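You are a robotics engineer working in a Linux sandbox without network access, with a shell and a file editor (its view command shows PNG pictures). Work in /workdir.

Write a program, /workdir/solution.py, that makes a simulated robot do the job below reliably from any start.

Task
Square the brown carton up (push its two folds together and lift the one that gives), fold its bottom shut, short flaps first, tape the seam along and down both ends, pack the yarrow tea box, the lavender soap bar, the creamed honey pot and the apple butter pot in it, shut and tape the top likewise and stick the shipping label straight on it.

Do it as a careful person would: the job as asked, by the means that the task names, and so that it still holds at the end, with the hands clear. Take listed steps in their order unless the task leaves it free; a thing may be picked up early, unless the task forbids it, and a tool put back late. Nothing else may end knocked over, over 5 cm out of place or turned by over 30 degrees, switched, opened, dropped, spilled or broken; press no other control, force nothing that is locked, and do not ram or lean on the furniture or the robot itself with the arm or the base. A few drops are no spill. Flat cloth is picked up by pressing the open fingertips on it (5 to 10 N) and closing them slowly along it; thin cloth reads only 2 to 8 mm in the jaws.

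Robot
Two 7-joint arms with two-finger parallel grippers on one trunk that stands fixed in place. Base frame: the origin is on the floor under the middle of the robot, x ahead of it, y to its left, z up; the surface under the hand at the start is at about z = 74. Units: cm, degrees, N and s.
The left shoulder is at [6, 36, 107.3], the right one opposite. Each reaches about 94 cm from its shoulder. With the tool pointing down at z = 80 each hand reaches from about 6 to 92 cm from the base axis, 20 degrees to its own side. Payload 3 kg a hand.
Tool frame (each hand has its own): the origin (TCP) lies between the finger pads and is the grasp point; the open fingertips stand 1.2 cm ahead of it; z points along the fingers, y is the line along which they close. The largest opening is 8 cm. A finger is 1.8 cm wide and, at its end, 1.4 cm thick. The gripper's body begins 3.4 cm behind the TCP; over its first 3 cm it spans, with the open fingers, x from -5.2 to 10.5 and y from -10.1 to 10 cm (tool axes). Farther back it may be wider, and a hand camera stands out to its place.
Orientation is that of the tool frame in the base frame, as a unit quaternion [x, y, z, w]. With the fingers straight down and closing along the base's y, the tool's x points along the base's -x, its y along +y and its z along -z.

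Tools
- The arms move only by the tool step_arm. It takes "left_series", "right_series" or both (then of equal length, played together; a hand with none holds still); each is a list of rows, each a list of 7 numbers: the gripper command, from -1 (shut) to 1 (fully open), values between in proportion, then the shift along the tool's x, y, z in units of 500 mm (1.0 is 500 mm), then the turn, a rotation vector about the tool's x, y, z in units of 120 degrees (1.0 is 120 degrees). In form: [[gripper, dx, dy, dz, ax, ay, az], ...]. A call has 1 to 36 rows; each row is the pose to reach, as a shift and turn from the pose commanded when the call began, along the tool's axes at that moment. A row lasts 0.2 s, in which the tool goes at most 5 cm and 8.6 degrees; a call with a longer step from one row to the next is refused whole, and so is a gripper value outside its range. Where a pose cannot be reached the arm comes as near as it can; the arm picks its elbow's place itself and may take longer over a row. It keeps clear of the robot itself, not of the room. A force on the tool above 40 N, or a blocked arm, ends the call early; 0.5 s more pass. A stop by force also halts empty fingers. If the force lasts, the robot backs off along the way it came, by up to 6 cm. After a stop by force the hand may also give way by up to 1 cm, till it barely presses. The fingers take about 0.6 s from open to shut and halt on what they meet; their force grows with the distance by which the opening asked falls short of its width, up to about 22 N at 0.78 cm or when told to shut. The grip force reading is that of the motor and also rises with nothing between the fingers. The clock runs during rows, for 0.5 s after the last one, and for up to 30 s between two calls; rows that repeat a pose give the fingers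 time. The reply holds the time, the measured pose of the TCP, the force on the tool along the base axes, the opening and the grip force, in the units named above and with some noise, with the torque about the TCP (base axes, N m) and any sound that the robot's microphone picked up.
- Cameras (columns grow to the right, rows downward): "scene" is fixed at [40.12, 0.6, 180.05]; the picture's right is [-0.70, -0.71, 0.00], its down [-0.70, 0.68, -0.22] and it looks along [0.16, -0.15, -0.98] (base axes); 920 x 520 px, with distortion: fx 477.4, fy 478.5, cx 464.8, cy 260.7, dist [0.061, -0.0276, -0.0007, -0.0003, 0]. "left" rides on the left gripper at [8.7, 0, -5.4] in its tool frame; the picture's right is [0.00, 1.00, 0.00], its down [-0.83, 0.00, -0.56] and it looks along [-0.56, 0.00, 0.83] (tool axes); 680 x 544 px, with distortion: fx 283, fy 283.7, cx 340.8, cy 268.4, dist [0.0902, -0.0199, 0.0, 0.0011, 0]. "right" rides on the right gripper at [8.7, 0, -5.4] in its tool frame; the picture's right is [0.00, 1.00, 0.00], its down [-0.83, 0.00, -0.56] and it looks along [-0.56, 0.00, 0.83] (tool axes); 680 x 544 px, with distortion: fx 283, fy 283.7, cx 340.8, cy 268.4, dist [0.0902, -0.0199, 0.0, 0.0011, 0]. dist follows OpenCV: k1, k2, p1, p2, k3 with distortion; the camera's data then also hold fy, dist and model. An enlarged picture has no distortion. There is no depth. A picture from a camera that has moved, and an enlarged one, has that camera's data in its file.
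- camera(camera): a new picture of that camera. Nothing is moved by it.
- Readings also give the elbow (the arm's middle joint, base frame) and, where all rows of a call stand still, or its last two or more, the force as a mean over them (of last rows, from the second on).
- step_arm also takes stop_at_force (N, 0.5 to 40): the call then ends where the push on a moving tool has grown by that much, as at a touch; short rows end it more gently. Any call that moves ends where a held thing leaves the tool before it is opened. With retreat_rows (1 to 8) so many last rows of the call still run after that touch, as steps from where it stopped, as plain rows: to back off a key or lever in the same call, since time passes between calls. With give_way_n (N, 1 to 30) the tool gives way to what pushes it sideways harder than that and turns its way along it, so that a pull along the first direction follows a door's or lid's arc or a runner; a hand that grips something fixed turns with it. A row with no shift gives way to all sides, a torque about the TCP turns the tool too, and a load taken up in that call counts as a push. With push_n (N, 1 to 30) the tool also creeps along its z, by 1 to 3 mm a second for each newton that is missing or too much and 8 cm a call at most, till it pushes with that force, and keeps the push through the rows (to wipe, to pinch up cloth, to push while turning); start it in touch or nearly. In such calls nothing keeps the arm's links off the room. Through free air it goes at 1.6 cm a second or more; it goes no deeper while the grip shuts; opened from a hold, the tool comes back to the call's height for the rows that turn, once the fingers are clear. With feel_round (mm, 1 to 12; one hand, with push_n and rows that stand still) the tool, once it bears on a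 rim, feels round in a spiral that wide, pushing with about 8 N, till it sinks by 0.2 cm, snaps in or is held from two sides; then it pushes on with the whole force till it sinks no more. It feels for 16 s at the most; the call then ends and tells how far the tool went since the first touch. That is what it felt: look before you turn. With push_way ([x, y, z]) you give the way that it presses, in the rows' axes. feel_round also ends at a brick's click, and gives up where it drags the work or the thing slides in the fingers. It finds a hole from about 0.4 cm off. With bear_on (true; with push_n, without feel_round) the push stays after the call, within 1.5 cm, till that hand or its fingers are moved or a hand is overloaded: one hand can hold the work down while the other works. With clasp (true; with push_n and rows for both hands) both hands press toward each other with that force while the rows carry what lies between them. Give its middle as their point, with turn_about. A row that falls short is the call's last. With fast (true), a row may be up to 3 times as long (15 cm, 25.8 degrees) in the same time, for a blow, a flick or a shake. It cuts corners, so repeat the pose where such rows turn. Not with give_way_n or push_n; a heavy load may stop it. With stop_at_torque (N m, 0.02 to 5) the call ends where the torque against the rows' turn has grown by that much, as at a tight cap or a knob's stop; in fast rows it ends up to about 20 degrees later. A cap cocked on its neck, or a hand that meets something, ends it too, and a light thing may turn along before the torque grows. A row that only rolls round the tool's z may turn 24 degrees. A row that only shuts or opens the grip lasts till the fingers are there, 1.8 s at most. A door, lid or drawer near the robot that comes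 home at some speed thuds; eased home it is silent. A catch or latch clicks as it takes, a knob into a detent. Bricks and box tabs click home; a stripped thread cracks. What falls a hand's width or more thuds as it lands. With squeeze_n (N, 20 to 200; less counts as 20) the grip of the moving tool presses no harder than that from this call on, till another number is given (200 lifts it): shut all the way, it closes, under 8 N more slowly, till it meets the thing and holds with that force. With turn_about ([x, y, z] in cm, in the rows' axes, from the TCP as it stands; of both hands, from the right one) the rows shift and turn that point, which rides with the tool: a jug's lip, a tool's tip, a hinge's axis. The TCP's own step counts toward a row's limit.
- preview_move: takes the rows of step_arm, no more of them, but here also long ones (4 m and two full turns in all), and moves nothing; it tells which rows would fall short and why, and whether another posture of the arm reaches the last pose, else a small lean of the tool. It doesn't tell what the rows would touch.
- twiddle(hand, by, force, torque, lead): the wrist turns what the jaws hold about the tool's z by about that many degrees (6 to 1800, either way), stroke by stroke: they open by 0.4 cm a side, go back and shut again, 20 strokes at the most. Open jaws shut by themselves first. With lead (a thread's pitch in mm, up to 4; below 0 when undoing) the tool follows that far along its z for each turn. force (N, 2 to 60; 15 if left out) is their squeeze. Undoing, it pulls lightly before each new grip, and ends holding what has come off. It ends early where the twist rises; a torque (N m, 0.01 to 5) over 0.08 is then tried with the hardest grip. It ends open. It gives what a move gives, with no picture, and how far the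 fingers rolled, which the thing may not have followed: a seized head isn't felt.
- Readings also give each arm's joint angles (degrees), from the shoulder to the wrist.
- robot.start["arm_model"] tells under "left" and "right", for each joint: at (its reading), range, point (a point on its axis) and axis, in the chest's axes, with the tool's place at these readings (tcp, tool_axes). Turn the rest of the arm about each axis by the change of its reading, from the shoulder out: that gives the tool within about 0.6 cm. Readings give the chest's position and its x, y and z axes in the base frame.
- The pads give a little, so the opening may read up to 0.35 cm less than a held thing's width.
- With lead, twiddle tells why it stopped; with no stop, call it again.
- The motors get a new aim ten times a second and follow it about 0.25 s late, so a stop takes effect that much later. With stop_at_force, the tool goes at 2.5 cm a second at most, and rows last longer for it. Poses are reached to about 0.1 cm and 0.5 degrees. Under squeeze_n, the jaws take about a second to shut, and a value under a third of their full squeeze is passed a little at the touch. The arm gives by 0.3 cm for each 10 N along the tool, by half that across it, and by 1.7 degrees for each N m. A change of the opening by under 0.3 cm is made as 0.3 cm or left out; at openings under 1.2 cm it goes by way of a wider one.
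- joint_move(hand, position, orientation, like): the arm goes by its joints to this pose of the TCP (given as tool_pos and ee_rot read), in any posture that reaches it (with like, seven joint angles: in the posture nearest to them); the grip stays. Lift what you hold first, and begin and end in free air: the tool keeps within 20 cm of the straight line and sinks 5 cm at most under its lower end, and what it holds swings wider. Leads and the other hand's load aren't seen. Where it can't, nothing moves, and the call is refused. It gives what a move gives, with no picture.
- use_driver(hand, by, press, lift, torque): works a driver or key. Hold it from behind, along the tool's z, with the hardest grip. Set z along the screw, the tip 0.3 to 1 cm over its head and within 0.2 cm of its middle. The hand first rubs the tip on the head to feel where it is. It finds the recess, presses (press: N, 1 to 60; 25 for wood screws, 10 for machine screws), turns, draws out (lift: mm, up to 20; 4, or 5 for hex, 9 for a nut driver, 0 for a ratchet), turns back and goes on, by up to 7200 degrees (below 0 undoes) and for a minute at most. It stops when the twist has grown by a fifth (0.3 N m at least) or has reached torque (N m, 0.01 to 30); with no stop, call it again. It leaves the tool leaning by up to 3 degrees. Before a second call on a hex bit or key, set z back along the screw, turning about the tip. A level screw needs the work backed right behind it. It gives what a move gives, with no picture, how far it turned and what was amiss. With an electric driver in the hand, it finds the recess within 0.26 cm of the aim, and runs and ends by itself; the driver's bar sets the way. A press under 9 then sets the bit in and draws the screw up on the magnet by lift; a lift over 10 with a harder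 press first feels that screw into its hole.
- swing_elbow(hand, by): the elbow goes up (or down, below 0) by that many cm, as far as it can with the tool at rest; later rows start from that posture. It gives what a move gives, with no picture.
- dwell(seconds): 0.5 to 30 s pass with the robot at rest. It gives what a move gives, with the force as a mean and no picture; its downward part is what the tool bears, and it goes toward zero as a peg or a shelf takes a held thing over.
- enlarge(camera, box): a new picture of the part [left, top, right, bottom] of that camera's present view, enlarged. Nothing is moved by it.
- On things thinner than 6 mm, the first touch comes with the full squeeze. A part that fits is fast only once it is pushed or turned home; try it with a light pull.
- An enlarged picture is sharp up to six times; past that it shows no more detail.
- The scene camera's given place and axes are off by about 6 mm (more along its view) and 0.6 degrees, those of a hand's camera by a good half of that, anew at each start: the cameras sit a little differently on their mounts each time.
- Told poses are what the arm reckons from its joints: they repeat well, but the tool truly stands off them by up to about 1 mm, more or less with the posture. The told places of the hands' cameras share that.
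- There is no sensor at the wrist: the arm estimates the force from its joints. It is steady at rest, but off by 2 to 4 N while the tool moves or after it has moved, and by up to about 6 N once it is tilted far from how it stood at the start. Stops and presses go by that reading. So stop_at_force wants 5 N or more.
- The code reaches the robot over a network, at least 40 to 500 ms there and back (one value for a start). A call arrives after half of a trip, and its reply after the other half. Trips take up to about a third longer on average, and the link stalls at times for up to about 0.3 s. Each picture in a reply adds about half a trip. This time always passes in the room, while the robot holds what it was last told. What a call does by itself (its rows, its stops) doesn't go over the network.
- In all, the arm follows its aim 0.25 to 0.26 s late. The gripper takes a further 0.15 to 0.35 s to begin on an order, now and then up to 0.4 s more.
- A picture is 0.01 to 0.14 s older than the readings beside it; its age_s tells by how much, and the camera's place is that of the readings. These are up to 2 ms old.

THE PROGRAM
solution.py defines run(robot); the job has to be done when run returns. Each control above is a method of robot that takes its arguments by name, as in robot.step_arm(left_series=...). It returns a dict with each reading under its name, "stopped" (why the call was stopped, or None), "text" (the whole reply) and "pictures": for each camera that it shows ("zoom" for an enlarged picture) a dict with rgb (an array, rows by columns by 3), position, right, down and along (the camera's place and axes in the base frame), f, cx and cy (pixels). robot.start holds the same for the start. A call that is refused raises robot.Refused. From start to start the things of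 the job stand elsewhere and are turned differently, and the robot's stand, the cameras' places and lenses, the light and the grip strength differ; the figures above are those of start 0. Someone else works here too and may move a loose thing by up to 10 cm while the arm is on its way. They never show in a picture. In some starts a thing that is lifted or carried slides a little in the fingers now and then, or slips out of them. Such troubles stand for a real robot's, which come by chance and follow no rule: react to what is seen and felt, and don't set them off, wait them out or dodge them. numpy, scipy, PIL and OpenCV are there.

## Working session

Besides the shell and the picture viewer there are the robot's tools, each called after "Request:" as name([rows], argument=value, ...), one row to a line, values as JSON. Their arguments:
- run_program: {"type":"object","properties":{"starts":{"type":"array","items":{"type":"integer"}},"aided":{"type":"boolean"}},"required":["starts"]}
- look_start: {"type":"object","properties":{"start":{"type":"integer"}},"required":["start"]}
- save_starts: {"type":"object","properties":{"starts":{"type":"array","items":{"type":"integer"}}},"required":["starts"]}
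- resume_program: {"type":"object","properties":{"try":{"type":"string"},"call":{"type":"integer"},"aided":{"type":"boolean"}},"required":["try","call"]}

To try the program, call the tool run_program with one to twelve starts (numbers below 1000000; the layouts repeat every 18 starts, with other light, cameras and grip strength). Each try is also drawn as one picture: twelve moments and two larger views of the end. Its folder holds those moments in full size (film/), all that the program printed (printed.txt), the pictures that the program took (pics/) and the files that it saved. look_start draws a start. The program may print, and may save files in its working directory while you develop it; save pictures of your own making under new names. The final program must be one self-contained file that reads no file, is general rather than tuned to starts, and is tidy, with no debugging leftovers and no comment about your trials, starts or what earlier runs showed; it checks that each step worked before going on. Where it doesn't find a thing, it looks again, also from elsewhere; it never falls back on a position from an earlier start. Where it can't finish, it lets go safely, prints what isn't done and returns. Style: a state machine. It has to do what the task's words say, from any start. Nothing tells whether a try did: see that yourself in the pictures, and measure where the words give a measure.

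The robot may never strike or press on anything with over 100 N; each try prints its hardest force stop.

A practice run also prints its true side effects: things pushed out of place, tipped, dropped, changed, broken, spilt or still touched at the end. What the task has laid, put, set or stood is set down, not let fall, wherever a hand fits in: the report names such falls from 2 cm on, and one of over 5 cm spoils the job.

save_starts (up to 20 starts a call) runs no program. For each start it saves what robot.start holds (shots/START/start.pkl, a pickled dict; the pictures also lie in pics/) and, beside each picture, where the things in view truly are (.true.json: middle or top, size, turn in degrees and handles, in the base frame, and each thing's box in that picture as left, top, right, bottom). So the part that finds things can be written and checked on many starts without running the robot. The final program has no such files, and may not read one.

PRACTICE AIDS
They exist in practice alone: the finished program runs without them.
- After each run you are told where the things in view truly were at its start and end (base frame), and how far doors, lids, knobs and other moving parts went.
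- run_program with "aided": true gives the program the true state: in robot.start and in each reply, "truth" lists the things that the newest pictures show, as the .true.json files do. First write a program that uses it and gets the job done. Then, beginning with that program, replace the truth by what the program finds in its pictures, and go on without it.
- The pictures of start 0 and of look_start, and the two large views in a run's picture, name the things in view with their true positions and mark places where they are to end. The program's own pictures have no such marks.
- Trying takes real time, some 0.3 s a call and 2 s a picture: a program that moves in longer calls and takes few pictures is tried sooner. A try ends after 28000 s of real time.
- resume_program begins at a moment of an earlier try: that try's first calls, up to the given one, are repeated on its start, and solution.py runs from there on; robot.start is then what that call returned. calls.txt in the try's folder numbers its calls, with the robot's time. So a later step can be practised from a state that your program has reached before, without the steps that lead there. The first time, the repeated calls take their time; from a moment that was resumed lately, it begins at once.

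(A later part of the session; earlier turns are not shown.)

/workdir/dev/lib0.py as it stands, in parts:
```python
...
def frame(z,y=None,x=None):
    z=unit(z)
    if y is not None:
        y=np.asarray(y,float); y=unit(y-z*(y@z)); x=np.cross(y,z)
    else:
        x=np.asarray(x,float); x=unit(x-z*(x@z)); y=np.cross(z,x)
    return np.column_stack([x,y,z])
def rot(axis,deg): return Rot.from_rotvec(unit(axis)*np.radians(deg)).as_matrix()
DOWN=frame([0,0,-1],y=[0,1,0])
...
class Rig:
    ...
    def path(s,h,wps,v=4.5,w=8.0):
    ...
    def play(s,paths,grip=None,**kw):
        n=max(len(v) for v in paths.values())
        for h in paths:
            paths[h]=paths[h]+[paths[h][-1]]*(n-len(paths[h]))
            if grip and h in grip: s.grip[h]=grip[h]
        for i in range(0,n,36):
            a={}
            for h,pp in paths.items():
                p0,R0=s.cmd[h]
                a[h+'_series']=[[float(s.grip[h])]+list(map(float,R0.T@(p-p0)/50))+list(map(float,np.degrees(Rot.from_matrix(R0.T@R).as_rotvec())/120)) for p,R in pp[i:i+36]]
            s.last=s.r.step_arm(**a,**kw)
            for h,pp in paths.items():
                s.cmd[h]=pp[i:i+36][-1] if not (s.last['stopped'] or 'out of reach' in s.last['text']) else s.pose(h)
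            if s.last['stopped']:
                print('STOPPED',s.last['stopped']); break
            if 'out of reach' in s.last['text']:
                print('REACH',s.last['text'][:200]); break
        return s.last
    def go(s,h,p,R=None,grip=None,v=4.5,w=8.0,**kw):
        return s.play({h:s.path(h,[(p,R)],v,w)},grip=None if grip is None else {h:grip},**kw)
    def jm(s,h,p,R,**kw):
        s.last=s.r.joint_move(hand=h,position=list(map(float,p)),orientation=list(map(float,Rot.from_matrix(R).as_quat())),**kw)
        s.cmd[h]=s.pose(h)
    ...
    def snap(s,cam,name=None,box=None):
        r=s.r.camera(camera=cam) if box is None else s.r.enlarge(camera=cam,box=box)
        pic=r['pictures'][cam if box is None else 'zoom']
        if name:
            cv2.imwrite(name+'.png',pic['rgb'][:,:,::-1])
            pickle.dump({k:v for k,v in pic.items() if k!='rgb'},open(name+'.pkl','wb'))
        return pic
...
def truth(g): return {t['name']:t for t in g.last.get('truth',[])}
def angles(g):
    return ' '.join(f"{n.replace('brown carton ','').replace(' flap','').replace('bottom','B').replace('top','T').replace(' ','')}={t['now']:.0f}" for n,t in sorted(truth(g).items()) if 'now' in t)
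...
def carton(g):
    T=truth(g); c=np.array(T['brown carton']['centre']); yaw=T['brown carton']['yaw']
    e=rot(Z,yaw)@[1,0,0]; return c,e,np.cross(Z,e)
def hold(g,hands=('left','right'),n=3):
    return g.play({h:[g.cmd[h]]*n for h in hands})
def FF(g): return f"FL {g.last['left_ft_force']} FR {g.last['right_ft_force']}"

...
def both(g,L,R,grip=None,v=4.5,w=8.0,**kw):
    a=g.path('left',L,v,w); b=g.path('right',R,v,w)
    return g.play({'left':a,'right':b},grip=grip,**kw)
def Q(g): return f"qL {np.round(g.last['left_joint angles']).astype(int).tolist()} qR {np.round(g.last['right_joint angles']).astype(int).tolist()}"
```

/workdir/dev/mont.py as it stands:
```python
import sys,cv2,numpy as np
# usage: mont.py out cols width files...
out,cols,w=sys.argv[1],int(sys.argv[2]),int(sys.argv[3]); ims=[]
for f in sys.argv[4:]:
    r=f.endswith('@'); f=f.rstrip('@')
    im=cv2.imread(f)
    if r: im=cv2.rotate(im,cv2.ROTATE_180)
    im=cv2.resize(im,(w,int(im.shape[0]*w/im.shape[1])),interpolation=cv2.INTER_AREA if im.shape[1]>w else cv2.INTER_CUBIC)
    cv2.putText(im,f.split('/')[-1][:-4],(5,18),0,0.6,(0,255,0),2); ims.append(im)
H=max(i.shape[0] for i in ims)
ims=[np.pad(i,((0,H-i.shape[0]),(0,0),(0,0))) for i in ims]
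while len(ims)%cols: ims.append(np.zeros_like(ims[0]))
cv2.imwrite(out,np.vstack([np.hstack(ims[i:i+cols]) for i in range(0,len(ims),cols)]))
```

Request:
resume_program(try="runs/013_start11", call=15, aided=true)

```text
start 11: the program ran to its end; ended at 82 s after 30 calls; force stops 0; side effects: none; picture: runs/017_start11/film.png
truly, at the start (base frame, cm): brown carton middle [58.7, -9.7, 74.2], turned -85.0 degrees; yarrow tea box middle [61.8, 33.3, 75.8], turned 178.0 degrees; brown carton inside top [54.3, -10.1, 82.8], turned -85.0 degrees; lavender soap bar middle [71.1, 12.4, 75.3], turned 124.0 degrees; creamed honey pot middle [52.0, 14.6, 76.0], turned 72.0 degrees; apple butter pot middle [50.4, 30.9, 76.0], turned 98.0 degrees; shipping label middle [85.3, 16.8, 81.5], turned -74.0 degrees; brown carton back wall middle [60.1, -26.7, 75.2], turned to 178.0 degrees (shut 90.0, open 0.0); brown carton left wall middle [58.4, -6.2, 74.9], turned to 2.0 degrees (shut 90.0, open 0.0); brown carton back top flap middle [69.4, -25.9, 75.2], turned to 0.0 degrees (shut 90.0, open 0.0); brown carton front top flap middle [68.1, -9.0, 74.2], turned to 0.0 degrees (shut 90.0, open 0.0); brown carton back bottom flap middle [50.7, -27.4, 75.2], turned to 0.0 degrees (shut 90.0, open 0.0); brown carton left top flap middle [67.4, -5.5, 74.9], turned to 0.0 degrees (shut 90.0, open 0.0); brown carton right wall middle [60.4, -30.2, 74.5], turned to 2.0 degrees (shut 90.0, open 0.0); brown carton front bottom flap middle [49.4, -10.5, 74.2], turned to 0.0 degrees (shut 90.0, open 0.0); brown carton left bottom flap middle [49.5, -7.0, 74.9], turned to 0.0 degrees (shut 90.0, open 0.0)
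truly, at the end (base frame, cm): brown carton middle [58.9, -5.8, 74.2], turned -86.0 degrees; lavender soap bar middle [71.1, 12.4, 75.3], turned 124.0 degrees; creamed honey pot middle [52.0, 14.6, 76.0], turned 72.0 degrees; shipping label middle [85.3, 16.8, 81.5], turned -74.0 degrees; brown carton right wall middle [60.2, -24.1, 80.1], turned to 43.3 degrees (shut 90.0, open 0.0); brown carton right bottom flap middle [51.2, -24.7, 80.0], turned to -0.0 degrees (shut 90.0, open 0.0); brown carton right top flap middle [69.2, -23.5, 80.0], turned to -0.0 degrees (shut 90.0, open 0.0); brown carton back wall middle [59.8, -18.2, 86.2], turned to 136.7 degrees (shut 90.0, open 0.0); brown carton back bottom flap middle [50.4, -18.8, 86.2], turned to 0.0 degrees (shut 90.0, open 0.0); brown carton back top flap middle [69.1, -17.5, 86.2], turned to 0.0 degrees (shut 90.0, open 0.0); red tape gun middle [65.4, -54.6, 76.9], turned 10.0 degrees; brown carton left wall middle [58.5, 0.1, 80.3], turned to 43.3 degrees (shut 90.0, open 0.0); brown carton left top flap middle [67.4, 0.7, 80.3], turned to 0.0 degrees (shut 90.0, open 0.0); brown carton left bottom flap middle [49.5, -0.6, 80.3], turned to 0.0 degrees (shut 90.0, open 0.0); brown carton front bottom flap middle [49.5, -6.5, 74.2], turned to 0.2 degrees (shut 90.0, open 0.0); brown carton front top flap middle [68.3, -5.2, 74.2], turned to 0.2 degrees (shut 90.0, open 0.0)
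truly, parts that move: brown carton back wall turns from 90 (shut) to 0 (open) degrees: 178 at the start, 45 to 178 on the way, 136.7 at the end; brown carton left wall turns from 90 (shut) to 0 (open) degrees: 2 at the start, 2 to 135 on the way, 43.3 at the end; brown carton back top flap turns from 90 (shut) to 0 (open) degrees: 0 at the start, 0 to 0 on the way, 0 at the end; brown carton front top flap turns from 90 (shut) to 0 (open) degrees: 0 at the start, 0 to 0.2 on the way, 0.2 at the end; brown carton back bottom flap turns from 90 (shut) to 0 (open) degrees: 0 at the start, 0 to 0 on the way, 0 at the end; brown carton left top flap turns from 90 (shut) to 0 (open) degrees: 0 at the start, 0 to 0 on the way, 0 at the end; brown carton right wall turns from 90 (shut) to 0 (open) degrees: 2 at the start, 2 to 135 on the way, 43.3 at the end; brown carton front bottom flap turns from 90 (shut) to 0 (open) degrees: 0 at the start, 0 to 0.2 on the way, 0.2 at the end
off FL [0.4, 0.8, 2.2] FR [0.9, -0.1, -0.1] 16.4 [58.6, -9.3, 74.2] 0
cradle FL [0.3, -0.1, 2.0] FR [0.5, -0.2, 0.6] 16.4 [58.5, -8.7, 74.2] 0
40 FL [-0.6, 3.0, 3.4] FR [0.2, -2.4, 0.4] 38.9 [58.5, -8.5, 74.2] 0
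70 FL [0.2, 2.5, 2.9] FR [1.2, -1.8, -1.2] 70.4 [58.6, -8.9, 74.2] 0
80 FL [0.0, 2.7, 2.6] FR [0.5, -3.9, -0.7] 81.4 [58.7, -9.0, 74.2] 0
88 FL [-0.3, 2.7, 0.8] FR [0.7, -0.7, -0.1] 97.7 [58.8, -11.2, 74.2] 0
-0.3 FL [-0.1, 3.1, 0.1] FR [-1.5, -1.3, 3.3] 98.6 [58.9, -11.3, 74.2] 0
-0.6 FL [0.1, 3.2, -0.3] FR [-4.4, -0.5, 9.8] 98.8 [58.9, -11.3, 74.2] 0
-0.8 FL [0.2, 3.2, 0.0] FR [-3.4, -0.9, 12.7] 98.9 [58.9, -11.3, 74.2] 0
-1.0 FL [0.4, 3.3, -0.3] FR [-4.6, -0.2, 16.2] 99.0 [58.9, -11.3, 74.2] 0
left off FL [0.3, 0.5, 1.2] FR [-4.3, 1.4, 15.9] 99.3 [58.9, -11.3, 74.2] 0
100 FL [-1.8, 0.6, 0.9] FR [-1.1, -0.2, 2.7] 112.4 [58.9, -11.3, 74.2] 0
110 FL [-1.8, 0.6, 0.8] FR [-0.7, -1.6, 0.3] 118.6 [58.7, -9.9, 74.2] 0
120 FL [-1.8, 0.7, 0.9] FR [-0.4, 0.2, 1.4] 127.4 [58.7, -9.2, 74.2] 0
135 FL [-1.6, 1.2, 1.1] FR [-4.0, -7.7, 27.2] 135.0 [58.9, -7.7, 74.2] 0
held FL [-1.7, 1.2, 1.1] FR [-2.1, -5.9, 25.4] 135.0 [58.9, -7.6, 74.2] 0
110 FL [-1.7, 1.2, 1.1] FR [-0.8, 2.8, 1.1] 118.2 [58.8, -9.3, 74.2] 0
90 FL [-1.6, 1.3, 1.1] FR [-4.8, 4.1, 17.5] 98.3 [58.8, -9.3, 74.2] 0
75 FL [-1.7, 1.3, 1.1] FR [-3.1, 2.1, 7.8] 87.2 [58.9, -9.3, 74.2] 0
60 FL [-1.6, 1.2, 1.1] FR [-5.8, -7.4, 25.0] 71.6 [58.9, -9.3, 74.2] 0
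45 FL [-1.6, 1.5, 1.2] FR [1.0, 0.9, 2.3] 45.7 [58.9, -5.9, 74.2] 0
30 FL [-1.4, 1.5, 1.5] FR [-0.6, 0.7, 0.9] 31.5 [58.9, -5.8, 74.4] 1
free FL [-0.4, 0.8, 1.4] FR [0.0, 1.4, -0.2] 43.3 [58.9, -5.8, 74.2] 0
```

```bash
cd /workdir; tail -32 runs/017_start11/calls.txt | cut -c1-60 | tr '\n' ';'
cat > solution.py <<'E'
import sys; sys.path.insert(0,'/workdir/dev')
from lib0 import *
def run(robot):
    g=Rig(robot)
    def rep(tag):
        T=truth(g); print(tag,FF(g),T['brown carton left wall']['now'],T['brown carton']['centre'],T['brown carton']['tilt'])
        return T['brown carton left wall']['now']
    rep('start')
    c,e,f=carton(g); c[2]=74; B=c+12*e+0.35*Z; A=c-12*e
    for k in range(7):
        g.go('right',g.cmd['right'][0]+1.5*Z+0.6*e,v=0.5); rep(k)
    g.go('right',g.cmd['right'][0]+6*Z); rep('up')
    g.last=robot.dwell(seconds=10); rep('later')
    g.last=robot.dwell(seconds=30); rep('later')
E
```

```text
14 26.9 s step_arm;15 28.1 s step_arm;16 29.4 s step_arm;17 30.8 s step_arm;18 32.1 s step_arm;19 35.2 s step_arm;20 36.5 s step_arm;21 38.0 s step_arm;22 39.9 s step_arm;23 42.2 s step_arm;24 43.5 s step_arm;25 44.8 s step_arm;26 45.7 s step_arm;27 46.6 s step_arm;28 47.5 s step_arm;29 48.4 s step_arm;30 49.9 s step_arm;31 51.1 s step_arm;32 53.8 s step_arm;33 55.3 s step_arm;34 56.5 s step_arm;35 57.8 s step_arm;36 59.3 s step_arm;37 68.0 s dwell;38 70.3 s step_arm;39 72.2 s step_arm;40 73.9 s step_arm;41 75.4 s step_arm;42 76.9 s step_arm;43 78.4 s step_arm;44 79.5 s step_arm;45 81.5 s step_arm;
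```

Request:
resume_program(try="runs/017_start11", call=37, aided=true)

```text
start 11: the program ran to its end; ended at 121 s after 10 calls; force stops 0; side effects: none; picture: runs/018_start11/film.png
truly, at the start (base frame, cm): brown carton middle [58.7, -9.7, 74.2], turned -85.0 degrees; yarrow tea box middle [61.8, 33.3, 75.8], turned 178.0 degrees; brown carton inside top [54.3, -10.1, 82.8], turned -85.0 degrees; lavender soap bar middle [71.1, 12.4, 75.3], turned 124.0 degrees; creamed honey pot middle [52.0, 14.6, 76.0], turned 72.0 degrees; apple butter pot middle [50.4, 30.9, 76.0], turned 98.0 degrees; shipping label middle [85.3, 16.8, 81.5], turned -74.0 degrees; brown carton back wall middle [60.1, -26.7, 75.2], turned to 178.0 degrees (shut 90.0, open 0.0); brown carton left wall middle [58.4, -6.2, 74.9], turned to 2.0 degrees (shut 90.0, open 0.0); brown carton back top flap middle [69.4, -25.9, 75.2], turned to 0.0 degrees (shut 90.0, open 0.0); brown carton front top flap middle [68.1, -9.0, 74.2], turned to 0.0 degrees (shut 90.0, open 0.0); brown carton back bottom flap middle [50.7, -27.4, 75.2], turned to 0.0 degrees (shut 90.0, open 0.0); brown carton left top flap middle [67.4, -5.5, 74.9], turned to 0.0 degrees (shut 90.0, open 0.0); brown carton right wall middle [60.4, -30.2, 74.5], turned to 2.0 degrees (shut 90.0, open 0.0); brown carton front bottom flap middle [49.4, -10.5, 74.2], turned to 0.0 degrees (shut 90.0, open 0.0); brown carton left bottom flap middle [49.5, -7.0, 74.9], turned to 0.0 degrees (shut 90.0, open 0.0)
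truly, at the end (base frame, cm): brown carton middle [58.8, -7.2, 74.2], turned -85.0 degrees; yarrow tea box middle [61.8, 33.3, 75.8], turned 178.0 degrees; creamed honey pot middle [52.0, 14.6, 76.0], turned 72.0 degrees; apple butter pot middle [50.4, 30.9, 76.0], turned 98.0 degrees; shipping label middle [85.3, 16.8, 81.5], turned -74.0 degrees; brown carton back wall middle [58.7, -6.2, 91.5], turned to 86.7 degrees (shut 90.0, open 0.0); brown carton back bottom flap middle [49.3, -6.9, 91.5], turned to 0.0 degrees (shut 90.0, open 0.0); brown carton back top flap middle [68.1, -5.4, 91.5], turned to 0.0 degrees (shut 90.0, open 0.0); brown carton left wall middle [57.8, 5.5, 82.8], turned to 93.3 degrees (shut 90.0, open 0.0); brown carton right wall middle [59.7, -18.8, 82.9], turned to 93.3 degrees (shut 90.0, open 0.0); brown carton left top flap middle [66.7, 6.2, 82.8], turned to 0.0 degrees (shut 90.0, open 0.0); brown carton left bottom flap middle [48.8, 4.7, 82.8], turned to 0.0 degrees (shut 90.0, open 0.0); brown carton right bottom flap middle [50.8, -19.5, 82.8], turned to -0.0 degrees (shut 90.0, open 0.0); brown carton right top flap middle [68.7, -18.1, 82.8], turned to -0.0 degrees (shut 90.0, open 0.0); brown carton front bottom flap middle [49.4, -7.9, 74.2], turned to 0.0 degrees (shut 90.0, open 0.0); brown carton front top flap middle [68.1, -6.4, 74.2], turned to 0.1 degrees (shut 90.0, open 0.0)
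truly, parts that move: brown carton back wall turns from 90 (shut) to 0 (open) degrees: 178 at the start, 45 to 178 on the way, 86.7 at the end; brown carton left wall turns from 90 (shut) to 0 (open) degrees: 2 at the start, 2 to 135 on the way, 93.3 at the end; brown carton back top flap turns from 90 (shut) to 0 (open) degrees: 0 at the start, 0 to 0 on the way, 0 at the end; brown carton front top flap turns from 90 (shut) to 0 (open) degrees: 0 at the start, 0 to 0.1 on the way, 0.1 at the end; brown carton back bottom flap turns from 90 (shut) to 0 (open) degrees: 0 at the start, 0 to 0 on the way, 0 at the end; brown carton left top flap turns from 90 (shut) to 0 (open) degrees: 0 at the start, 0 to 0 on the way, 0 at the end; brown carton right wall turns from 90 (shut) to 0 (open) degrees: 2 at the start, 2 to 135 on the way, 93.3 at the end; brown carton front bottom flap turns from 90 (shut) to 0 (open) degrees: 0 at the start, 0 to 0 on the way, 0 at the end
start FL [-1.7, 1.2, 1.1] FR [-2.1, -5.9, 25.4] 135.0 [58.9, -7.6, 74.2] 0
0 FL [-1.6, 1.2, 1.1] FR [0.3, 0.3, -0.1] 134.1 [58.8, -7.5, 74.2] 0
1 FL [-1.7, 1.2, 1.1] FR [0.4, 1.2, -1.4] 128.0 [58.8, -7.3, 74.2] 0
2 FL [-1.7, 1.2, 1.1] FR [-1.5, 0.6, 0.7] 122.6 [58.8, -7.2, 74.2] 0
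3 FL [-1.7, 1.3, 1.0] FR [-0.6, 1.5, 1.0] 116.8 [58.8, -7.2, 74.2] 0
4 FL [-1.8, 1.2, 1.1] FR [-0.4, 0.4, 0.4] 106.6 [58.8, -7.2, 74.2] 0
5 FL [-1.6, 1.2, 1.1] FR [2.2, 0.9, 0.9] 94.1 [58.8, -7.2, 74.2] 0
6 FL [-1.5, 1.1, 1.4] FR [-0.3, 0.9, -1.0] 93.3 [58.8, -7.2, 74.2] 0
up FL [-1.3, 1.2, 1.2] FR [0.3, 0.0, -0.7] 93.3 [58.8, -7.2, 74.2] 0
later FL [-1.4, 1.3, 1.4] FR [0.4, 0.1, -0.4] 93.3 [58.8, -7.2, 74.2] 0
later FL [-1.6, 1.3, 1.4] FR [0.5, 0.1, -0.2] 93.3 [58.8, -7.2, 74.2] 0
```

```bash
cd /workdir
cat > solution.py <<'E'
import sys; sys.path.insert(0,'/workdir/dev')
from lib0 import *
def run(robot):
    g=Rig(robot)
    def rep(tag):
        T=truth(g); t=T.get('brown carton',{}); print(tag,FF(g),angles(g),t.get('centre'),t.get('yaw'),t.get('tilt'))
    c,e,f=carton(g); c[2]=74
    T0=c+8.85*Z-0.5*e; K0=np.column_stack([e,f,Z])
    RP=frame(f,x=e); pp=T0+8.67*Z-11.65*f+2*e
    g.go('left',[50,25,105],DOWN)
    g.go('right',[40,-22,106],frame(f-Z,x=e),grip=1)
    g.go('right',pp-6*f,RP); print(Q(g)); g.go('right',pp,RP,v=2); g.go('right',pp,RP,grip=-1); hold(g,['right']); rep('pinched'); print(g.last['right_width'],Q(g))
    pg=K0.T@(pp-T0); Rg=K0.T@RP
    W=np.array([57,-20,74+13.65])
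    def pose(a,yaw,xy,lift):
        K=rot(Z,yaw)@K0@rot([1,0,0],-a); h=13.65*np.sin(np.radians(a))+8.85*np.cos(np.radians(a))
        return np.array([xy[0],xy[1],74+h+lift])+K@pg,K@Rg
    y0=np.degrees(np.arctan2(e[1],e[0]))
    wp=[pose(a,0,T0+(W-T0)*a/90,1.5) for a in np.linspace(0,90,10)]
    g.play({'right':g.path('right',wp,v=2.5,w=5)}); rep('pitched'); print(Q(g))
    wp=[pose(90,y,W,3) for y in np.linspace(0,-180-y0,10)]+[pose(90,-180-y0,W,0)]
    g.play({'right':g.path('right',wp,v=2.5,w=6)}); g.snap('scene','s0'); hold(g,['right']); rep('down'); print(Q(g))
    g.go('right',g.cmd['right'][0],grip=0.5); hold(g,['right']); g.go('right',g.cmd['right'][0]+8*Z); g.snap('right','r0'); hold(g,['right']); rep('free')
    print(truth(g))
E
```

```text
(no output)
```

Request:
resume_program(try="runs/018_start11", call=45, aided=true)

```text
start 11: the program ran to its end; ended at 110 s after 15 calls; force stops 0; side effects: none; picture: runs/019_start11/film.png
truly, at the start (base frame, cm): brown carton middle [58.7, -9.7, 74.2], turned -85.0 degrees; yarrow tea box middle [61.8, 33.3, 75.8], turned 178.0 degrees; brown carton inside top [54.3, -10.1, 82.8], turned -85.0 degrees; lavender soap bar middle [71.1, 12.4, 75.3], turned 124.0 degrees; creamed honey pot middle [52.0, 14.6, 76.0], turned 72.0 degrees; apple butter pot middle [50.4, 30.9, 76.0], turned 98.0 degrees; shipping label middle [85.3, 16.8, 81.5], turned -74.0 degrees; brown carton back wall middle [60.1, -26.7, 75.2], turned to 178.0 degrees (shut 90.0, open 0.0); brown carton left wall middle [58.4, -6.2, 74.9], turned to 2.0 degrees (shut 90.0, open 0.0); brown carton back top flap middle [69.4, -25.9, 75.2], turned to 0.0 degrees (shut 90.0, open 0.0); brown carton front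 top flap middle [68.1, -9.0, 74.2], turned to 0.0 degrees (shut 90.0, open 0.0); brown carton back bottom flap middle [50.7, -27.4, 75.2], turned to 0.0 degrees (shut 90.0, open 0.0); brown carton left top flap middle [67.4, -5.5, 74.9], turned to 0.0 degrees (shut 90.0, open 0.0); brown carton right wall middle [60.4, -30.2, 74.5], turned to 2.0 degrees (shut 90.0, open 0.0); brown carton front bottom flap middle [49.4, -10.5, 74.2], turned to 0.0 degrees (shut 90.0, open 0.0); brown carton left bottom flap middle [49.5, -7.0, 74.9], turned to 0.0 degrees (shut 90.0, open 0.0)
truly, at the end (base frame, cm): brown carton middle [58.6, -11.2, 87.6], turned 180.0 degrees; yarrow tea box middle [61.8, 33.3, 75.8], turned 178.0 degrees; brown carton inside top [58.6, -19.9, 92.1], turned 180.0 degrees; lavender soap bar middle [71.1, 12.4, 75.3], turned 124.0 degrees; creamed honey pot middle [52.0, 14.6, 76.0], turned 72.0 degrees; apple butter pot middle [50.4, 30.9, 76.0], turned 98.0 degrees; shipping label middle [85.3, 16.8, 81.5], turned -74.0 degrees; brown carton back bottom flap middle [57.4, -28.5, 97.0], turned to 0.2 degrees (shut 90.0, open 0.0); brown carton right bottom flap middle [45.8, -19.9, 96.6], turned to -0.0 degrees (shut 90.0, open 0.0); brown carton back wall middle [57.4, -28.6, 87.6], turned to 94.1 degrees (shut 90.0, open 0.0); brown carton left bottom flap middle [70.2, -19.9, 96.6], turned to 0.0 degrees (shut 90.0, open 0.0); brown carton front bottom flap middle [58.6, -11.2, 97.0], turned to 0.0 degrees (shut 90.0, open 0.0); brown carton right wall middle [45.8, -19.9, 87.6], turned to 85.9 degrees (shut 90.0, open 0.0); brown carton left wall middle [70.2, -19.9, 87.6], turned to 85.9 degrees (shut 90.0, open 0.0); brown carton back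 top flap middle [57.4, -28.6, 78.3], turned to 0.0 degrees (shut 90.0, open 0.0); brown carton right top flap middle [45.8, -19.9, 78.7], turned to -0.0 degrees (shut 90.0, open 0.0)
truly, parts that move: brown carton back wall turns from 90 (shut) to 0 (open) degrees: 178 at the start, 45 to 178 on the way, 94.1 at the end; brown carton left wall turns from 90 (shut) to 0 (open) degrees: 2 at the start, 2 to 135 on the way, 85.9 at the end; brown carton back top flap turns from 90 (shut) to 0 (open) degrees: 0 at the start, 0 to 0 on the way, 0 at the end; brown carton front top flap turns from 90 (shut) to 0 (open) degrees: 0 at the start, 0 to 0.1 on the way, 0.1 at the end; brown carton back bottom flap turns from 90 (shut) to 0 (open) degrees: 0 at the start, -3 to 0.2 on the way, 0.2 at the end; brown carton left top flap turns from 90 (shut) to 0 (open) degrees: 0 at the start, 0 to 0 on the way, 0 at the end; brown carton right wall turns from 90 (shut) to 0 (open) degrees: 2 at the start, 2 to 135 on the way, 85.9 at the end; brown carton front bottom flap turns from 90 (shut) to 0 (open) degrees: 0 at the start, 0 to 0 on the way, 0 at the end
aw': 72.0, 'tilt': 0, 'foot_top_z': [74.0, 78.1]}, 'apple butter pot': {'name': 'apple butter pot', 'centre': [50.4, 30.9, 76.0], 'size': [5.4, 5.4, 4.1], 'yaw': 98.0, 'tilt': 0, 'foot_top_z': [74.0, 78.1]}, 'shipping label': {'name': 'shipping label', 'centre': [85.3, 16.8, 81.5], 'size': [7.6, 11.4, 0.0], 'yaw': -74.0, 'tilt': 0, 'foot_top_z': [81.4, 81.6]}, 'brown carton back bottom flap': {'name': 'brown carton back bottom flap', 'centre': [57.4, -28.5, 97.0], 'handles': [[53.5, -28.5, 100.5]], 'moves': 'turns', 'axis': [-1.0, 0.0, 0.0], 'pivot': [57.4, -28.6, 92.7], 'now': 0.2, 'shut_open': [90.0, 0.0]}, 'brown carton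 right bottom flap': {'name': 'brown carton right bottom flap', 'centre': [45.8, -19.9, 96.6], 'handles': [[46.0, -17.1, 100.1]], 'moves': 'turns', 'axis': [0.07, 1.0, 0.0], 'pivot': [45.8, -19.9, 92.3], 'now': -0.0, 'shut_open': [90.0, 0.0]}, 'brown carton back wall': {'name': 'brown carton back wall', 'centre': [57.4, -28.6, 87.6], 'moves': 'turns', 'axis': [0.0, 0.0, 1.0], 'pivot': [45.4, -28.4, 87.6], 'now': 94.1, 'shut_open': [90.0, 0.0]}, 'brown carton left bottom flap': {'name': 'brown carton left bottom flap', 'centre': [70.2, -19.9, 96.6], 'handles': [[70.0, -22.6, 100.1]], 'moves': 'turns', 'axis': [-0.07, -1.0, 0.0], 'pivot': [70.2, -19.9, 92.3], 'now': 0.0, 'shut_open': [90.0, 0.0]}, 'brown carton front bottom flap': {'name': 'brown carton front bottom flap', 'centre': [58.6, -11.2, 97.0], 'handles': [[62.5, -11.2, 100.5]], 'moves': 'turns', 'axis': [1.0, 0.0, 0.0], 'pivot': [58.6, -11.2, 92.7], 'now': 0.0, 'shut_open': [90.0, 0.0]}, 'brown carton right wall': {'name': 'brown carton right wall', 'centre': [45.8, -19.9, 87.6], 'moves': 'turns', 'axis': [0.0, 0.0, 1.0], 'pivot': [46.6, -11.4, 87.6], 'now': 85.9, 'shut_open': [90.0, 0.0]}, 'brown carton left wall': {'name': 'brown carton left wall', 'centre': [70.2, -19.9, 87.6], 'moves': 'turns', 'axis': [0.0, 0.0, 1.0], 'pivot': [69.4, -28.4, 87.6], 'now': 85.9, 'shut_open': [90.0, 0.0]}, 'brown carton back top flap': {'name': 'brown carton back top flap', 'centre': [57.4, -28.6, 78.3], 'handles': [[57.4, -28.6, 74.8]], 'moves': 'turns', 'axis': [1.0, 0.0, 0.0], 'pivot': [57.4, -28.6, 82.6], 'now': 0.0, 'shut_open': [90.0, 0.0]}, 'brown carton right top flap': {'name': 'brown carton right top flap', 'centre': [45.8, -19.9, 78.7], 'handles': [[45.8, -19.9, 75.2]], 'moves': 'turns', 'axis': [-0.07, -1.0, 0.0], 'pivot':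 [45.8, -19.9, 83.0], 'now': -0.0, 'shut_open': [90.0, 0.0]}}
```

```bash
cd /workdir; cut -c1-330 runs/019_start11/printed.txt | head -9; python3 dev/mont.py /tmp/m.png 2 600 runs/019_start11/s0.png runs/019_start11/r0.png@; tail -1 runs/019_start11/calls.txt
```

```text
qL [-53, -33, 62, 136, 32, 64, -11] qR [33, 10, 23, 162, -130, 87, 81]
pinched FL [-0.5, 1.7, 0.9] FR [-2.8, 2.0, 0.2] backB=-0 backT=0 backwall=87 frontB=0 leftB=0 leftwall=93 rightB=-0 rightT=-0 rightwall=93 [58.8, -7.2, 74.2] -85.0 0
0.32 qL [-53, -33, 62, 136, 32, 64, -11] qR [29, 14, 18, 155, -138, 84, 79]
pitched FL [-0.1, 1.2, 2.1] FR [-0.5, -0.1, 0.1] backB=-3 backT=0 backwall=93 frontB=0 leftB=0 leftwall=87 rightB=-0 rightT=-0 rightwall=87 [48.6, -19.4, 88.1] -85.0 86
qL [-53, -33, 62, 136, 32, 64, -11] qR [23, 15, -10, 108, 3, 56, -83]
down FL [-0.6, 0.9, 1.8] FR [0.5, -0.3, 2.2] backB=0 backT=0 backwall=94 frontB=0 leftB=0 leftT=0 leftwall=86 rightB=-0 rightT=-0 rightwall=86 [58.7, -11.3, 87.8] -180.0 90
qL [-53, -33, 62, 136, 32, 64, -11] qR [23, -3, -14, 134, -1, 49, 9]
free FL [-0.9, 0.6, 2.5] FR [-0.7, 1.7, -1.0] backB=0 backT=0 backwall=94 frontB=0 leftB=0 leftwall=86 rightB=-0 rightT=-0 rightwall=86 [58.6, -11.2, 87.6] 180.0 90
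{'brown carton': {'name': 'brown carton', 'centre': [58.6, -11.2, 87.6], 'size': [24.0, 10.1, 0.4], 'yaw': 180.0, 'tilt': 90, 'foot_top_z': [82.6, 92.7]}, 'yarrow tea box': {'name': 'yarrow tea box', 'centre': [61.8, 33.3, 75.8], 'size': [9.5, 5.2, 3.6], 'yaw': 178.0, 'tilt': 0, 'foot_top_z': [74.0, 77.6]}, 'brown carton inside'
60 110.1 s step_arm
```

View /tmp/m.png

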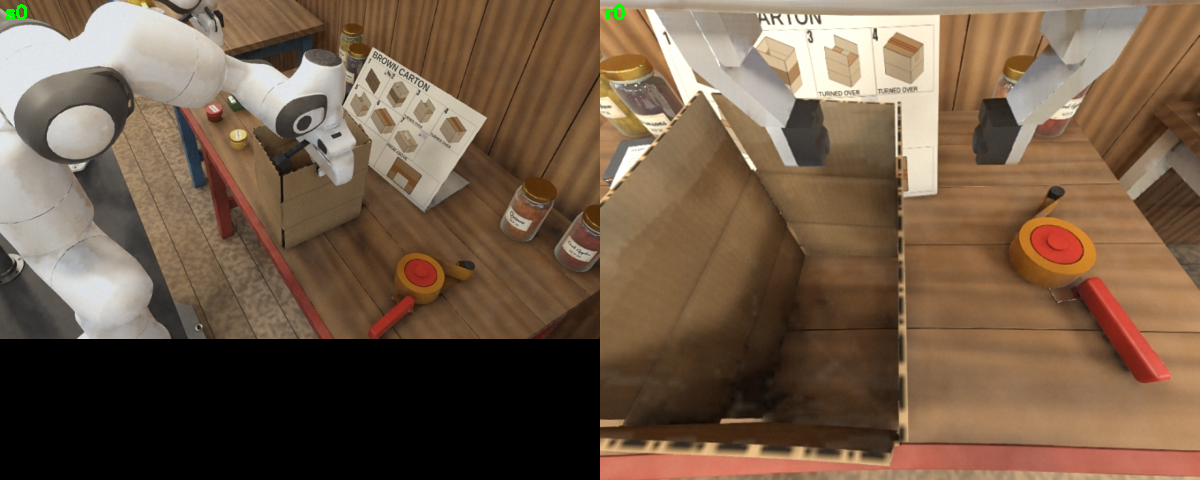

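```bash
cd /workdir; cat >> dev/lib0.py <<'E'
def box(g):
    T=truth(g); i=T['brown carton inside']; O=np.array(i['top']); a=rot(Z,i['yaw'])@[1,0,0]
    if a[0]<0: a=-a
    O[2]=92.7 if O[2]>85 else 84.5
    return O,a,np.cross(Z,a)
def flap_pose(hinge,out,phi,r,tau,side=1,gap=0,xout=True):
    """fingertips on a flap; side +1 outer face, -1 inner face"""
    p,t=np.radians(phi),np.radians(tau)
    d=-np.sin(p)*out+np.cos(p)*Z; m=np.cos(p)*out+np.sin(p)*Z
    R=frame(-np.sin(t)*out-np.cos(t)*Z,x=out if xout else -out)
    tip=hinge+r*d+side*m*(0.18+gap+0.9*abs(np.cos(p+t)))
    return tip-1.2*R[:,2],R
E
cat > solution.py <<'E'
import sys; sys.path.insert(0,'/workdir/dev')
from lib0 import *
def run(robot):
    g=Rig(robot)
    def rep(tag):
        T=truth(g); t=T.get('brown carton inside',{}); print(tag,FF(g),' '.join(w for w in angles(g).split() if 'B=' in w or 'leftw' in w),t.get('top'),t.get('yaw'))
    O,a,b=box(g)
    def pair(fl,fr,ph,v=1.6):
        return g.play({'left':g.path('left',[fl(p) for p in ph],v),'right':g.path('right',[fr(p) for p in ph],v)})
    up=lambda P,d:(P[0]+d*Z,P[1])
    fl=lambda p,gap=0:flap_pose(O+8.7*b,b,p,6.5,15,-1,gap); fr=lambda p,gap=0:flap_pose(O-8.7*b,-b,p,6.5,15,-1,gap)
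    both(g,[up(fl(0,1.5),8)],[up(fr(0,1.5),8)],grip={'left':1,'right':1}); print(Q(g))
    both(g,[fl(0,1.5)],[fr(0,1.5)],v=2); rep('in')
    pair(fl,fr,np.arange(0,-51,-10)); rep(-50); pair(fl,fr,np.arange(-60,-111,-10)); rep(-110)
    g.last=robot.dwell(seconds=2); rep('held')
    pair(fl,fr,np.arange(-100,-39,10)); rep('back')
    both(g,[up(fl(-40),12)],[up(fr(-40),12)]); rep('rest')
    g.snap('scene','s0')
    H=O-0.35*Z
    fl=lambda p,gap=0:flap_pose(H-12.2*a,-a,p,5,15,1,gap); fr=lambda p,gap=0:flap_pose(H+12.2*a,a,p,5,15,1,gap)
    both(g,[up(fl(0,1.5),10)],[up(fr(0,1.5),10)],grip={'left':0.3,'right':0.3}); print(Q(g))
    both(g,[fl(0,1.5)],[fr(0,1.5)],v=2); rep('in')
    pair(fl,fr,np.arange(0,51,10)); rep(50); pair(fl,fr,np.arange(60,91,10)); rep(90); pair(fl,fr,[100,110]); rep(110); pair(fl,fr,[120,130]); rep(130)
    g.snap('scene','s1'); g.last=robot.dwell(seconds=5); rep('held')
    pair(fl,fr,np.arange(120,59,-10)); rep('back')
    both(g,[up(fl(60),10)],[up(fr(60),10)]); rep('rest')
    g.snap('left','l0')
E
```

```text
(no output)
```

Request:
resume_program(try="runs/019_start11", call=60, aided=true)

```text
start 11: the program ran to its end; ended at 149 s after 19 calls; force stops 6, the hardest at 58 N; side effects: none; picture: runs/020_start11/film.png
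truly, at the start (base frame, cm): brown carton middle [58.7, -9.7, 74.2], turned -85.0 degrees; yarrow tea box middle [61.8, 33.3, 75.8], turned 178.0 degrees; brown carton inside top [54.3, -10.1, 82.8], turned -85.0 degrees; lavender soap bar middle [71.1, 12.4, 75.3], turned 124.0 degrees; creamed honey pot middle [52.0, 14.6, 76.0], turned 72.0 degrees; apple butter pot middle [50.4, 30.9, 76.0], turned 98.0 degrees; shipping label middle [85.3, 16.8, 81.5], turned -74.0 degrees; brown carton back wall middle [60.1, -26.7, 75.2], turned to 178.0 degrees (shut 90.0, open 0.0); brown carton left wall middle [58.4, -6.2, 74.9], turned to 2.0 degrees (shut 90.0, open 0.0); brown carton back top flap middle [69.4, -25.9, 75.2], turned to 0.0 degrees (shut 90.0, open 0.0); brown carton front top flap middle [68.1, -9.0, 74.2], turned to 0.0 degrees (shut 90.0, open 0.0); brown carton back bottom flap middle [50.7, -27.4, 75.2], turned to 0.0 degrees (shut 90.0, open 0.0); brown carton left top flap middle [67.4, -5.5, 74.9], turned to 0.0 degrees (shut 90.0, open 0.0); brown carton right wall middle [60.4, -30.2, 74.5], turned to 2.0 degrees (shut 90.0, open 0.0); brown carton front bottom flap middle [49.4, -10.5, 74.2], turned to 0.0 degrees (shut 90.0, open 0.0); brown carton left bottom flap middle [49.5, -7.0, 74.9], turned to 0.0 degrees (shut 90.0, open 0.0)
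truly, at the end (base frame, cm): brown carton middle [52.6, -10.3, 87.6], turned -169.0 degrees; creamed honey pot middle [52.0, 14.6, 76.0], turned 72.0 degrees; shipping label middle [85.3, 16.8, 81.5], turned -74.0 degrees; brown carton left bottom flap middle [64.5, -16.8, 96.6], turned to 0.6 degrees (shut 90.0, open 0.0); brown carton right bottom flap middle [43.1, -21.2, 95.8], turned to 35.8 degrees (shut 90.0, open 0.0); brown carton back bottom flap middle [53.3, -31.3, 94.9], turned to -59.4 degrees (shut 90.0, open 0.0); brown carton front bottom flap middle [51.9, -6.7, 94.9], turned to -58.9 degrees (shut 90.0, open 0.0); brown carton back wall middle [52.6, -27.7, 87.6], turned to 100.8 degrees (shut 90.0, open 0.0); brown carton left wall middle [64.6, -16.8, 87.6], turned to 79.2 degrees (shut 90.0, open 0.0); brown carton right wall middle [40.6, -21.2, 87.6], turned to 79.2 degrees (shut 90.0, open 0.0); brown carton back top flap middle [52.6, -27.6, 78.3], turned to 1.3 degrees (shut 90.0, open 0.0); brown carton right top flap middle [40.6, -21.2, 78.7], turned to -0.0 degrees (shut 90.0, open 0.0); brown carton left top flap middle [64.6, -16.8, 78.7], turned to 0.0 degrees (shut 90.0, open 0.0); brown carton front top flap middle [52.6, -10.4, 78.3], turned to 1.2 degrees (shut 90.0, open 0.0); carton leaflet middle [92.3, -14.6, 87.3], turned -84.0 degrees; red tape gun middle [65.4, -54.6, 76.9], turned 10.0 degrees
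truly, parts that move: brown carton back wall turns from 90 (shut) to 0 (open) degrees: 178 at the start, 86.7 to 178 on the way, 100.8 at the end; brown carton left wall turns from 90 (shut) to 0 (open) degrees: 2 at the start, 2 to 93.3 on the way, 79.2 at the end; brown carton back top flap turns from 90 (shut) to 0 (open) degrees: 0 at the start, 0 to 4 on the way, 1.3 at the end; brown carton front top flap turns from 90 (shut) to 0 (open) degrees: 0 at the start, 0 to 1.2 on the way, 1.2 at the end; brown carton back bottom flap turns from 90 (shut) to 0 (open) degrees: 0 at the start, -107.5 to 0.2 on the way, -59.4 at the end; brown carton left top flap turns from 90 (shut) to 0 (open) degrees: 0 at the start, 0 to 0 on the way, 0 at the end; brown carton right wall turns from 90 (shut) to 0 (open) degrees: 2 at the start, 2 to 93.3 on the way, 79.2 at the end; brown carton front bottom flap turns from 90 (shut) to 0 (open) degrees: 0 at the start, -106.8 to 0 on the way, -58.9 at the end
-0 [58.2, -20.0, 92.1] 180.0
REACH t: 131.7
left_tool_pos: [46.6, -17.28, 109.34]
left_ee_rot: [0.165, 0.977, -0.024, 0.13]
left_ft_force: [-0.8, 1.2, 1.0]
left_moment: [-0.12, 0.03, -0.1]
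left_width: 5.2
left_finger_force: 0.1
left_jo
qL [-84, -19, 133, 101, 7, 53, 30] qR [-13, 36, 35, 68, -11, 94, -146]
STOPPED stopped in row 6 (left hand): the force on the tool passed its limit at 58 N (the readings are from after the stop); the commanded pose is now the measured one
in FL [0.2, 2.7, 5.8] FR [0.2, 0.8, 0.5] backB=-60 frontB=-59 leftB=0 leftwall=87 rightB=-1 [57.9, -20.7, 92.1] 179.0
STOPPED stopped in row 3 (left hand): the force on the tool passed its limit at 40 N (the readings are from after the stop); the commanded pose is now the measured one
50 FL [-1.4, 0.7, 1.9] FR [-0.1, 1.0, 0.8] backB=-60 frontB=-59 leftB=-0 leftwall=86 rightB=20 [57.9, -20.4, 92.1] -179.0
STOPPED stopped in row 8 (left hand): the force on the tool passed its limit at 43 N (the readings are from after the stop); the commanded pose is now the measured one
90 FL [-3.1, 2.5, 6.0] FR [2.8, 0.5, 2.6] backB=-59 frontB=-59 leftB=13 leftwall=78 rightB=73 [55.6, -18.9, 92.1] -169.0
STOPPED stopped in row 4 (left hand): the force on the tool passed its limit at 47 N (the readings are from after the stop); the commanded pose is now the measured one
110 FL [-2.0, 2.8, 7.8] FR [1.8, -0.3, 7.5] backB=-59 frontB=-59 leftB=13 leftwall=78 rightB=73 [55.6, -19.0, 92.1] -169.0
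STOPPED stopped in row 3 (left hand): the force on the tool passed its limit at 50 N (the readings are from after the stop); the commanded pose is now the measured one
130 FL [-0.4, 2.4, 1.9] FR [1.8, 0.3, 9.5] backB=-59 frontB=-59 leftB=12 leftwall=79 rightB=45 [55.5, -19.1, 92.1] -169.0
held FL [-0.8, 2.8, 1.1] FR [1.7, 0.4, 10.4] backB=-59 frontB=-59 leftB=12 leftwall=79 rightB=40 [55.5, -19.0, 92.1] -169.0
STOPPED stopped in row 4 (right hand): the force on the tool passed its limit at 54 N (the readings are from after the stop); the commanded pose is now the measured one
back FL [-0.4, 0.6, 2.6] FR [1.3, 0.1, 12.7] backB=-59 frontB=-59 leftB=9 leftwall=79 rightB=36 [55.2, -18.7, 92.1] -169.0
REACH t: 148.4
left_tool_pos: [50.49, -20.01, 99.9]
left_ee_rot: [0.0, 0.991, -0.004, 0.132]
left_ft_force: [-1.6, 2.0, 2.2]
left_moment: [-0.16, -0.11, -0.23]
left_width: 5.2
left_finger_force: 0.1
left_jo
rest FL [-1.6, 2.0, 2.2] FR [0.3, -1.4, -1.7] backB=-59 frontB=-59 leftB=1 leftwall=79 rightB=36 [54.2, -18.8, 92.1] -169.0
```

```bash
cd /workdir; head -8 runs/020_start11/printed.txt | cut -c1-200; ls runs/020_start11/film; tail -19 runs/020_start11/calls.txt | cut -c1-30 | tr '\n' ';'; python3 dev/mont.py /tmp/m.png 2 600 runs/020_start11/s0.png runs/020_start11/s1.png
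```

```text
qL [-101, -35, 128, 82, 43, 70, -69] qR [28, -4, -21, 122, 16, 61, -91]
in FL [-0.5, 2.0, 1.6] FR [-0.1, 0.8, 0.9] backB=0 frontB=0 leftB=0 leftwall=86 rightB=-0 [58.6, -19.9, 92.1] 180.0
-50 FL [-0.5, -3.7, 5.9] FR [0.8, 5.5, 5.0] backB=-48 frontB=-48 leftB=0 leftwall=87 rightB=-0 [58.2, -19.9, 92.1] 180.0
-110 FL [-1.4, -0.2, 7.9] FR [0.5, 2.9, 5.1] backB=-107 frontB=-107 leftB=0 leftwall=87 rightB=-0 [58.2, -20.0, 92.1] 180.0
held FL [-0.8, -0.2, 7.5] FR [1.6, 2.5, 4.4] backB=-108 frontB=-107 leftB=0 leftwall=87 rightB=-0 [58.2, -20.0, 92.1] 180.0
back FL [-0.2, 2.5, 0.6] FR [0.2, 0.7, 0.2] backB=-60 frontB=-60 leftB=0 leftwall=87 rightB=-0 [58.2, -20.0, 92.1] 180.0
rest FL [-0.1, -0.2, 1.1] FR [-0.5, 1.6, -0.2] backB=-60 frontB=-60 leftB=0 leftwall=87 rightB=-0 [58.2, -20.0, 92.1] 180.0
REACH t: 131.7
00_78s.png
01_86s.png
02_92s.png
03_98s.png
04_104s.png
05_110s.png
06_123s.png
07_127s.png
08_134s.png
09_140s.png
10_148s.png
11_149s.png
61 113.9 s step_arm;62 116.2 s step_arm;63 118.1 s step_arm;64 120.0 s step_arm;65 122.7 s dwell;66 124.8 s step_arm;67 126.8 s step_arm;68 127.0 s camera;69 131.7 s step_arm;70 133.7 s step_arm;71 135.0 s step_arm;72 137.4 s step_arm;73 138.7 s step_arm;74 139.9 s step_arm;75 140.1 s camera;76 145.9 s dwell;77 147.3 s step_arm;78 148.4 s step_arm;79 148.6 s camera;
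```

View /tmp/m.png

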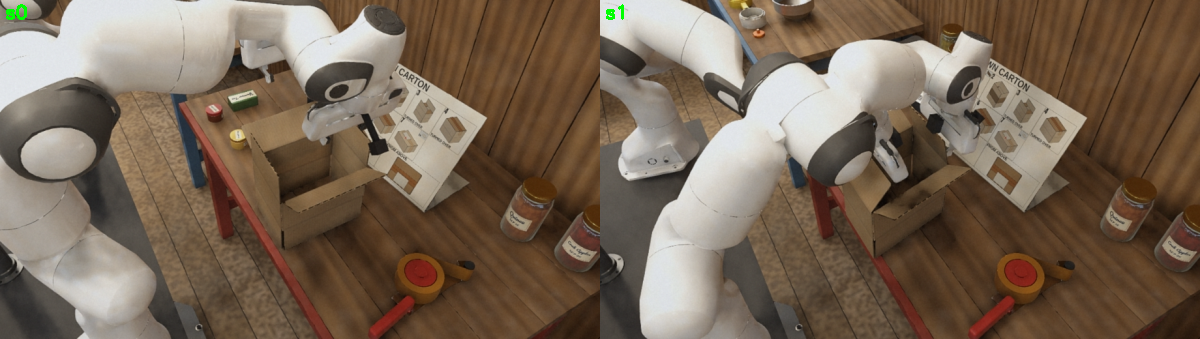

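```bash
cd /workdir
sed -i "s/print('REACH',s.last\['text'\]\[:200\])/print('REACH',[l for l in s.last['text'].split(chr(10)) if 'reach' in l])/" dev/lib0.py
cat > solution.py <<'E'
import sys; sys.path.insert(0,'/workdir/dev')
from lib0 import *
def run(robot):
    g=Rig(robot)
    def rep(tag):
        T=truth(g); t=T.get('brown carton inside',{}); print(tag,FF(g),' '.join(w for w in angles(g).split() if 'B=' in w or 'leftw' in w),t.get('top'),t.get('yaw'))
    O,a,b=box(g)
    def pair(fl,fr,ph,v=1.6):
        return g.play({'left':g.path('left',[fl(p) for p in ph],v),'right':g.path('right',[fr(p) for p in ph],v)})
    up=lambda P,d:(P[0]+d*Z,P[1])
    fl=lambda p,gap=0:flap_pose(O+8.7*b,b,p,6.5,15,-1,gap); fr=lambda p,gap=0:flap_pose(O-8.7*b,-b,p,6.5,15,-1,gap)
    pair(fl,fr,np.arange(0,-31,-10)); rep(-30)
    L=[];R=[]; b0=b
    for y in np.linspace(0,-35,8):
        b=rot(Z,y)@b0; L.append(fl(-30)); R.append(fr(-30))
    both(g,L,R); rep('turned'); a=np.cross(b,Z)
    pair(fl,fr,np.arange(-40,-111,-10)); pair(fl,fr,np.arange(-100,-39,10))
    both(g,[up(fl(-40),12)],[up(fr(-40),12)]); rep('rest')
    O,a,b=box(g); H=O-0.35*Z
    fl=lambda p,gap=0:flap_pose(H-12.2*a,-a,p,4.6,15,1,gap); fr=lambda p,gap=0:flap_pose(H+12.2*a,a,p,4.6,10,1,gap)
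    g.go('left',g.cmd['left'][0]+[-10,15,0]); g.jm('left',*up(fl(0,1.5),10),like=[0,10,-30,110,0,60,0])
    g.jm('right',*up(fr(0,1.5),10),like=[-10,30,10,90,0,70,-140]); print(Q(g))
    both(g,[fl(0,1.5)],[fr(0,1.5)],v=2,grip={'left':1,'right':1}); rep('in')
    pair(fl,fr,np.arange(0,51,10)); rep(50); pair(fl,fr,np.arange(60,91,10)); rep(90); pair(fl,fr,[100,110]); rep(110); pair(fl,fr,[120,130]); rep(130)
    g.snap('scene','s1'); g.last=robot.dwell(seconds=5); rep('held')
    pair(fl,fr,np.arange(120,59,-10)); rep('back')
    both(g,[up(fl(60),10)],[up(fr(60),10)]); rep('rest')
    g.snap('left','l0')
E
```

```text
(no output)
```

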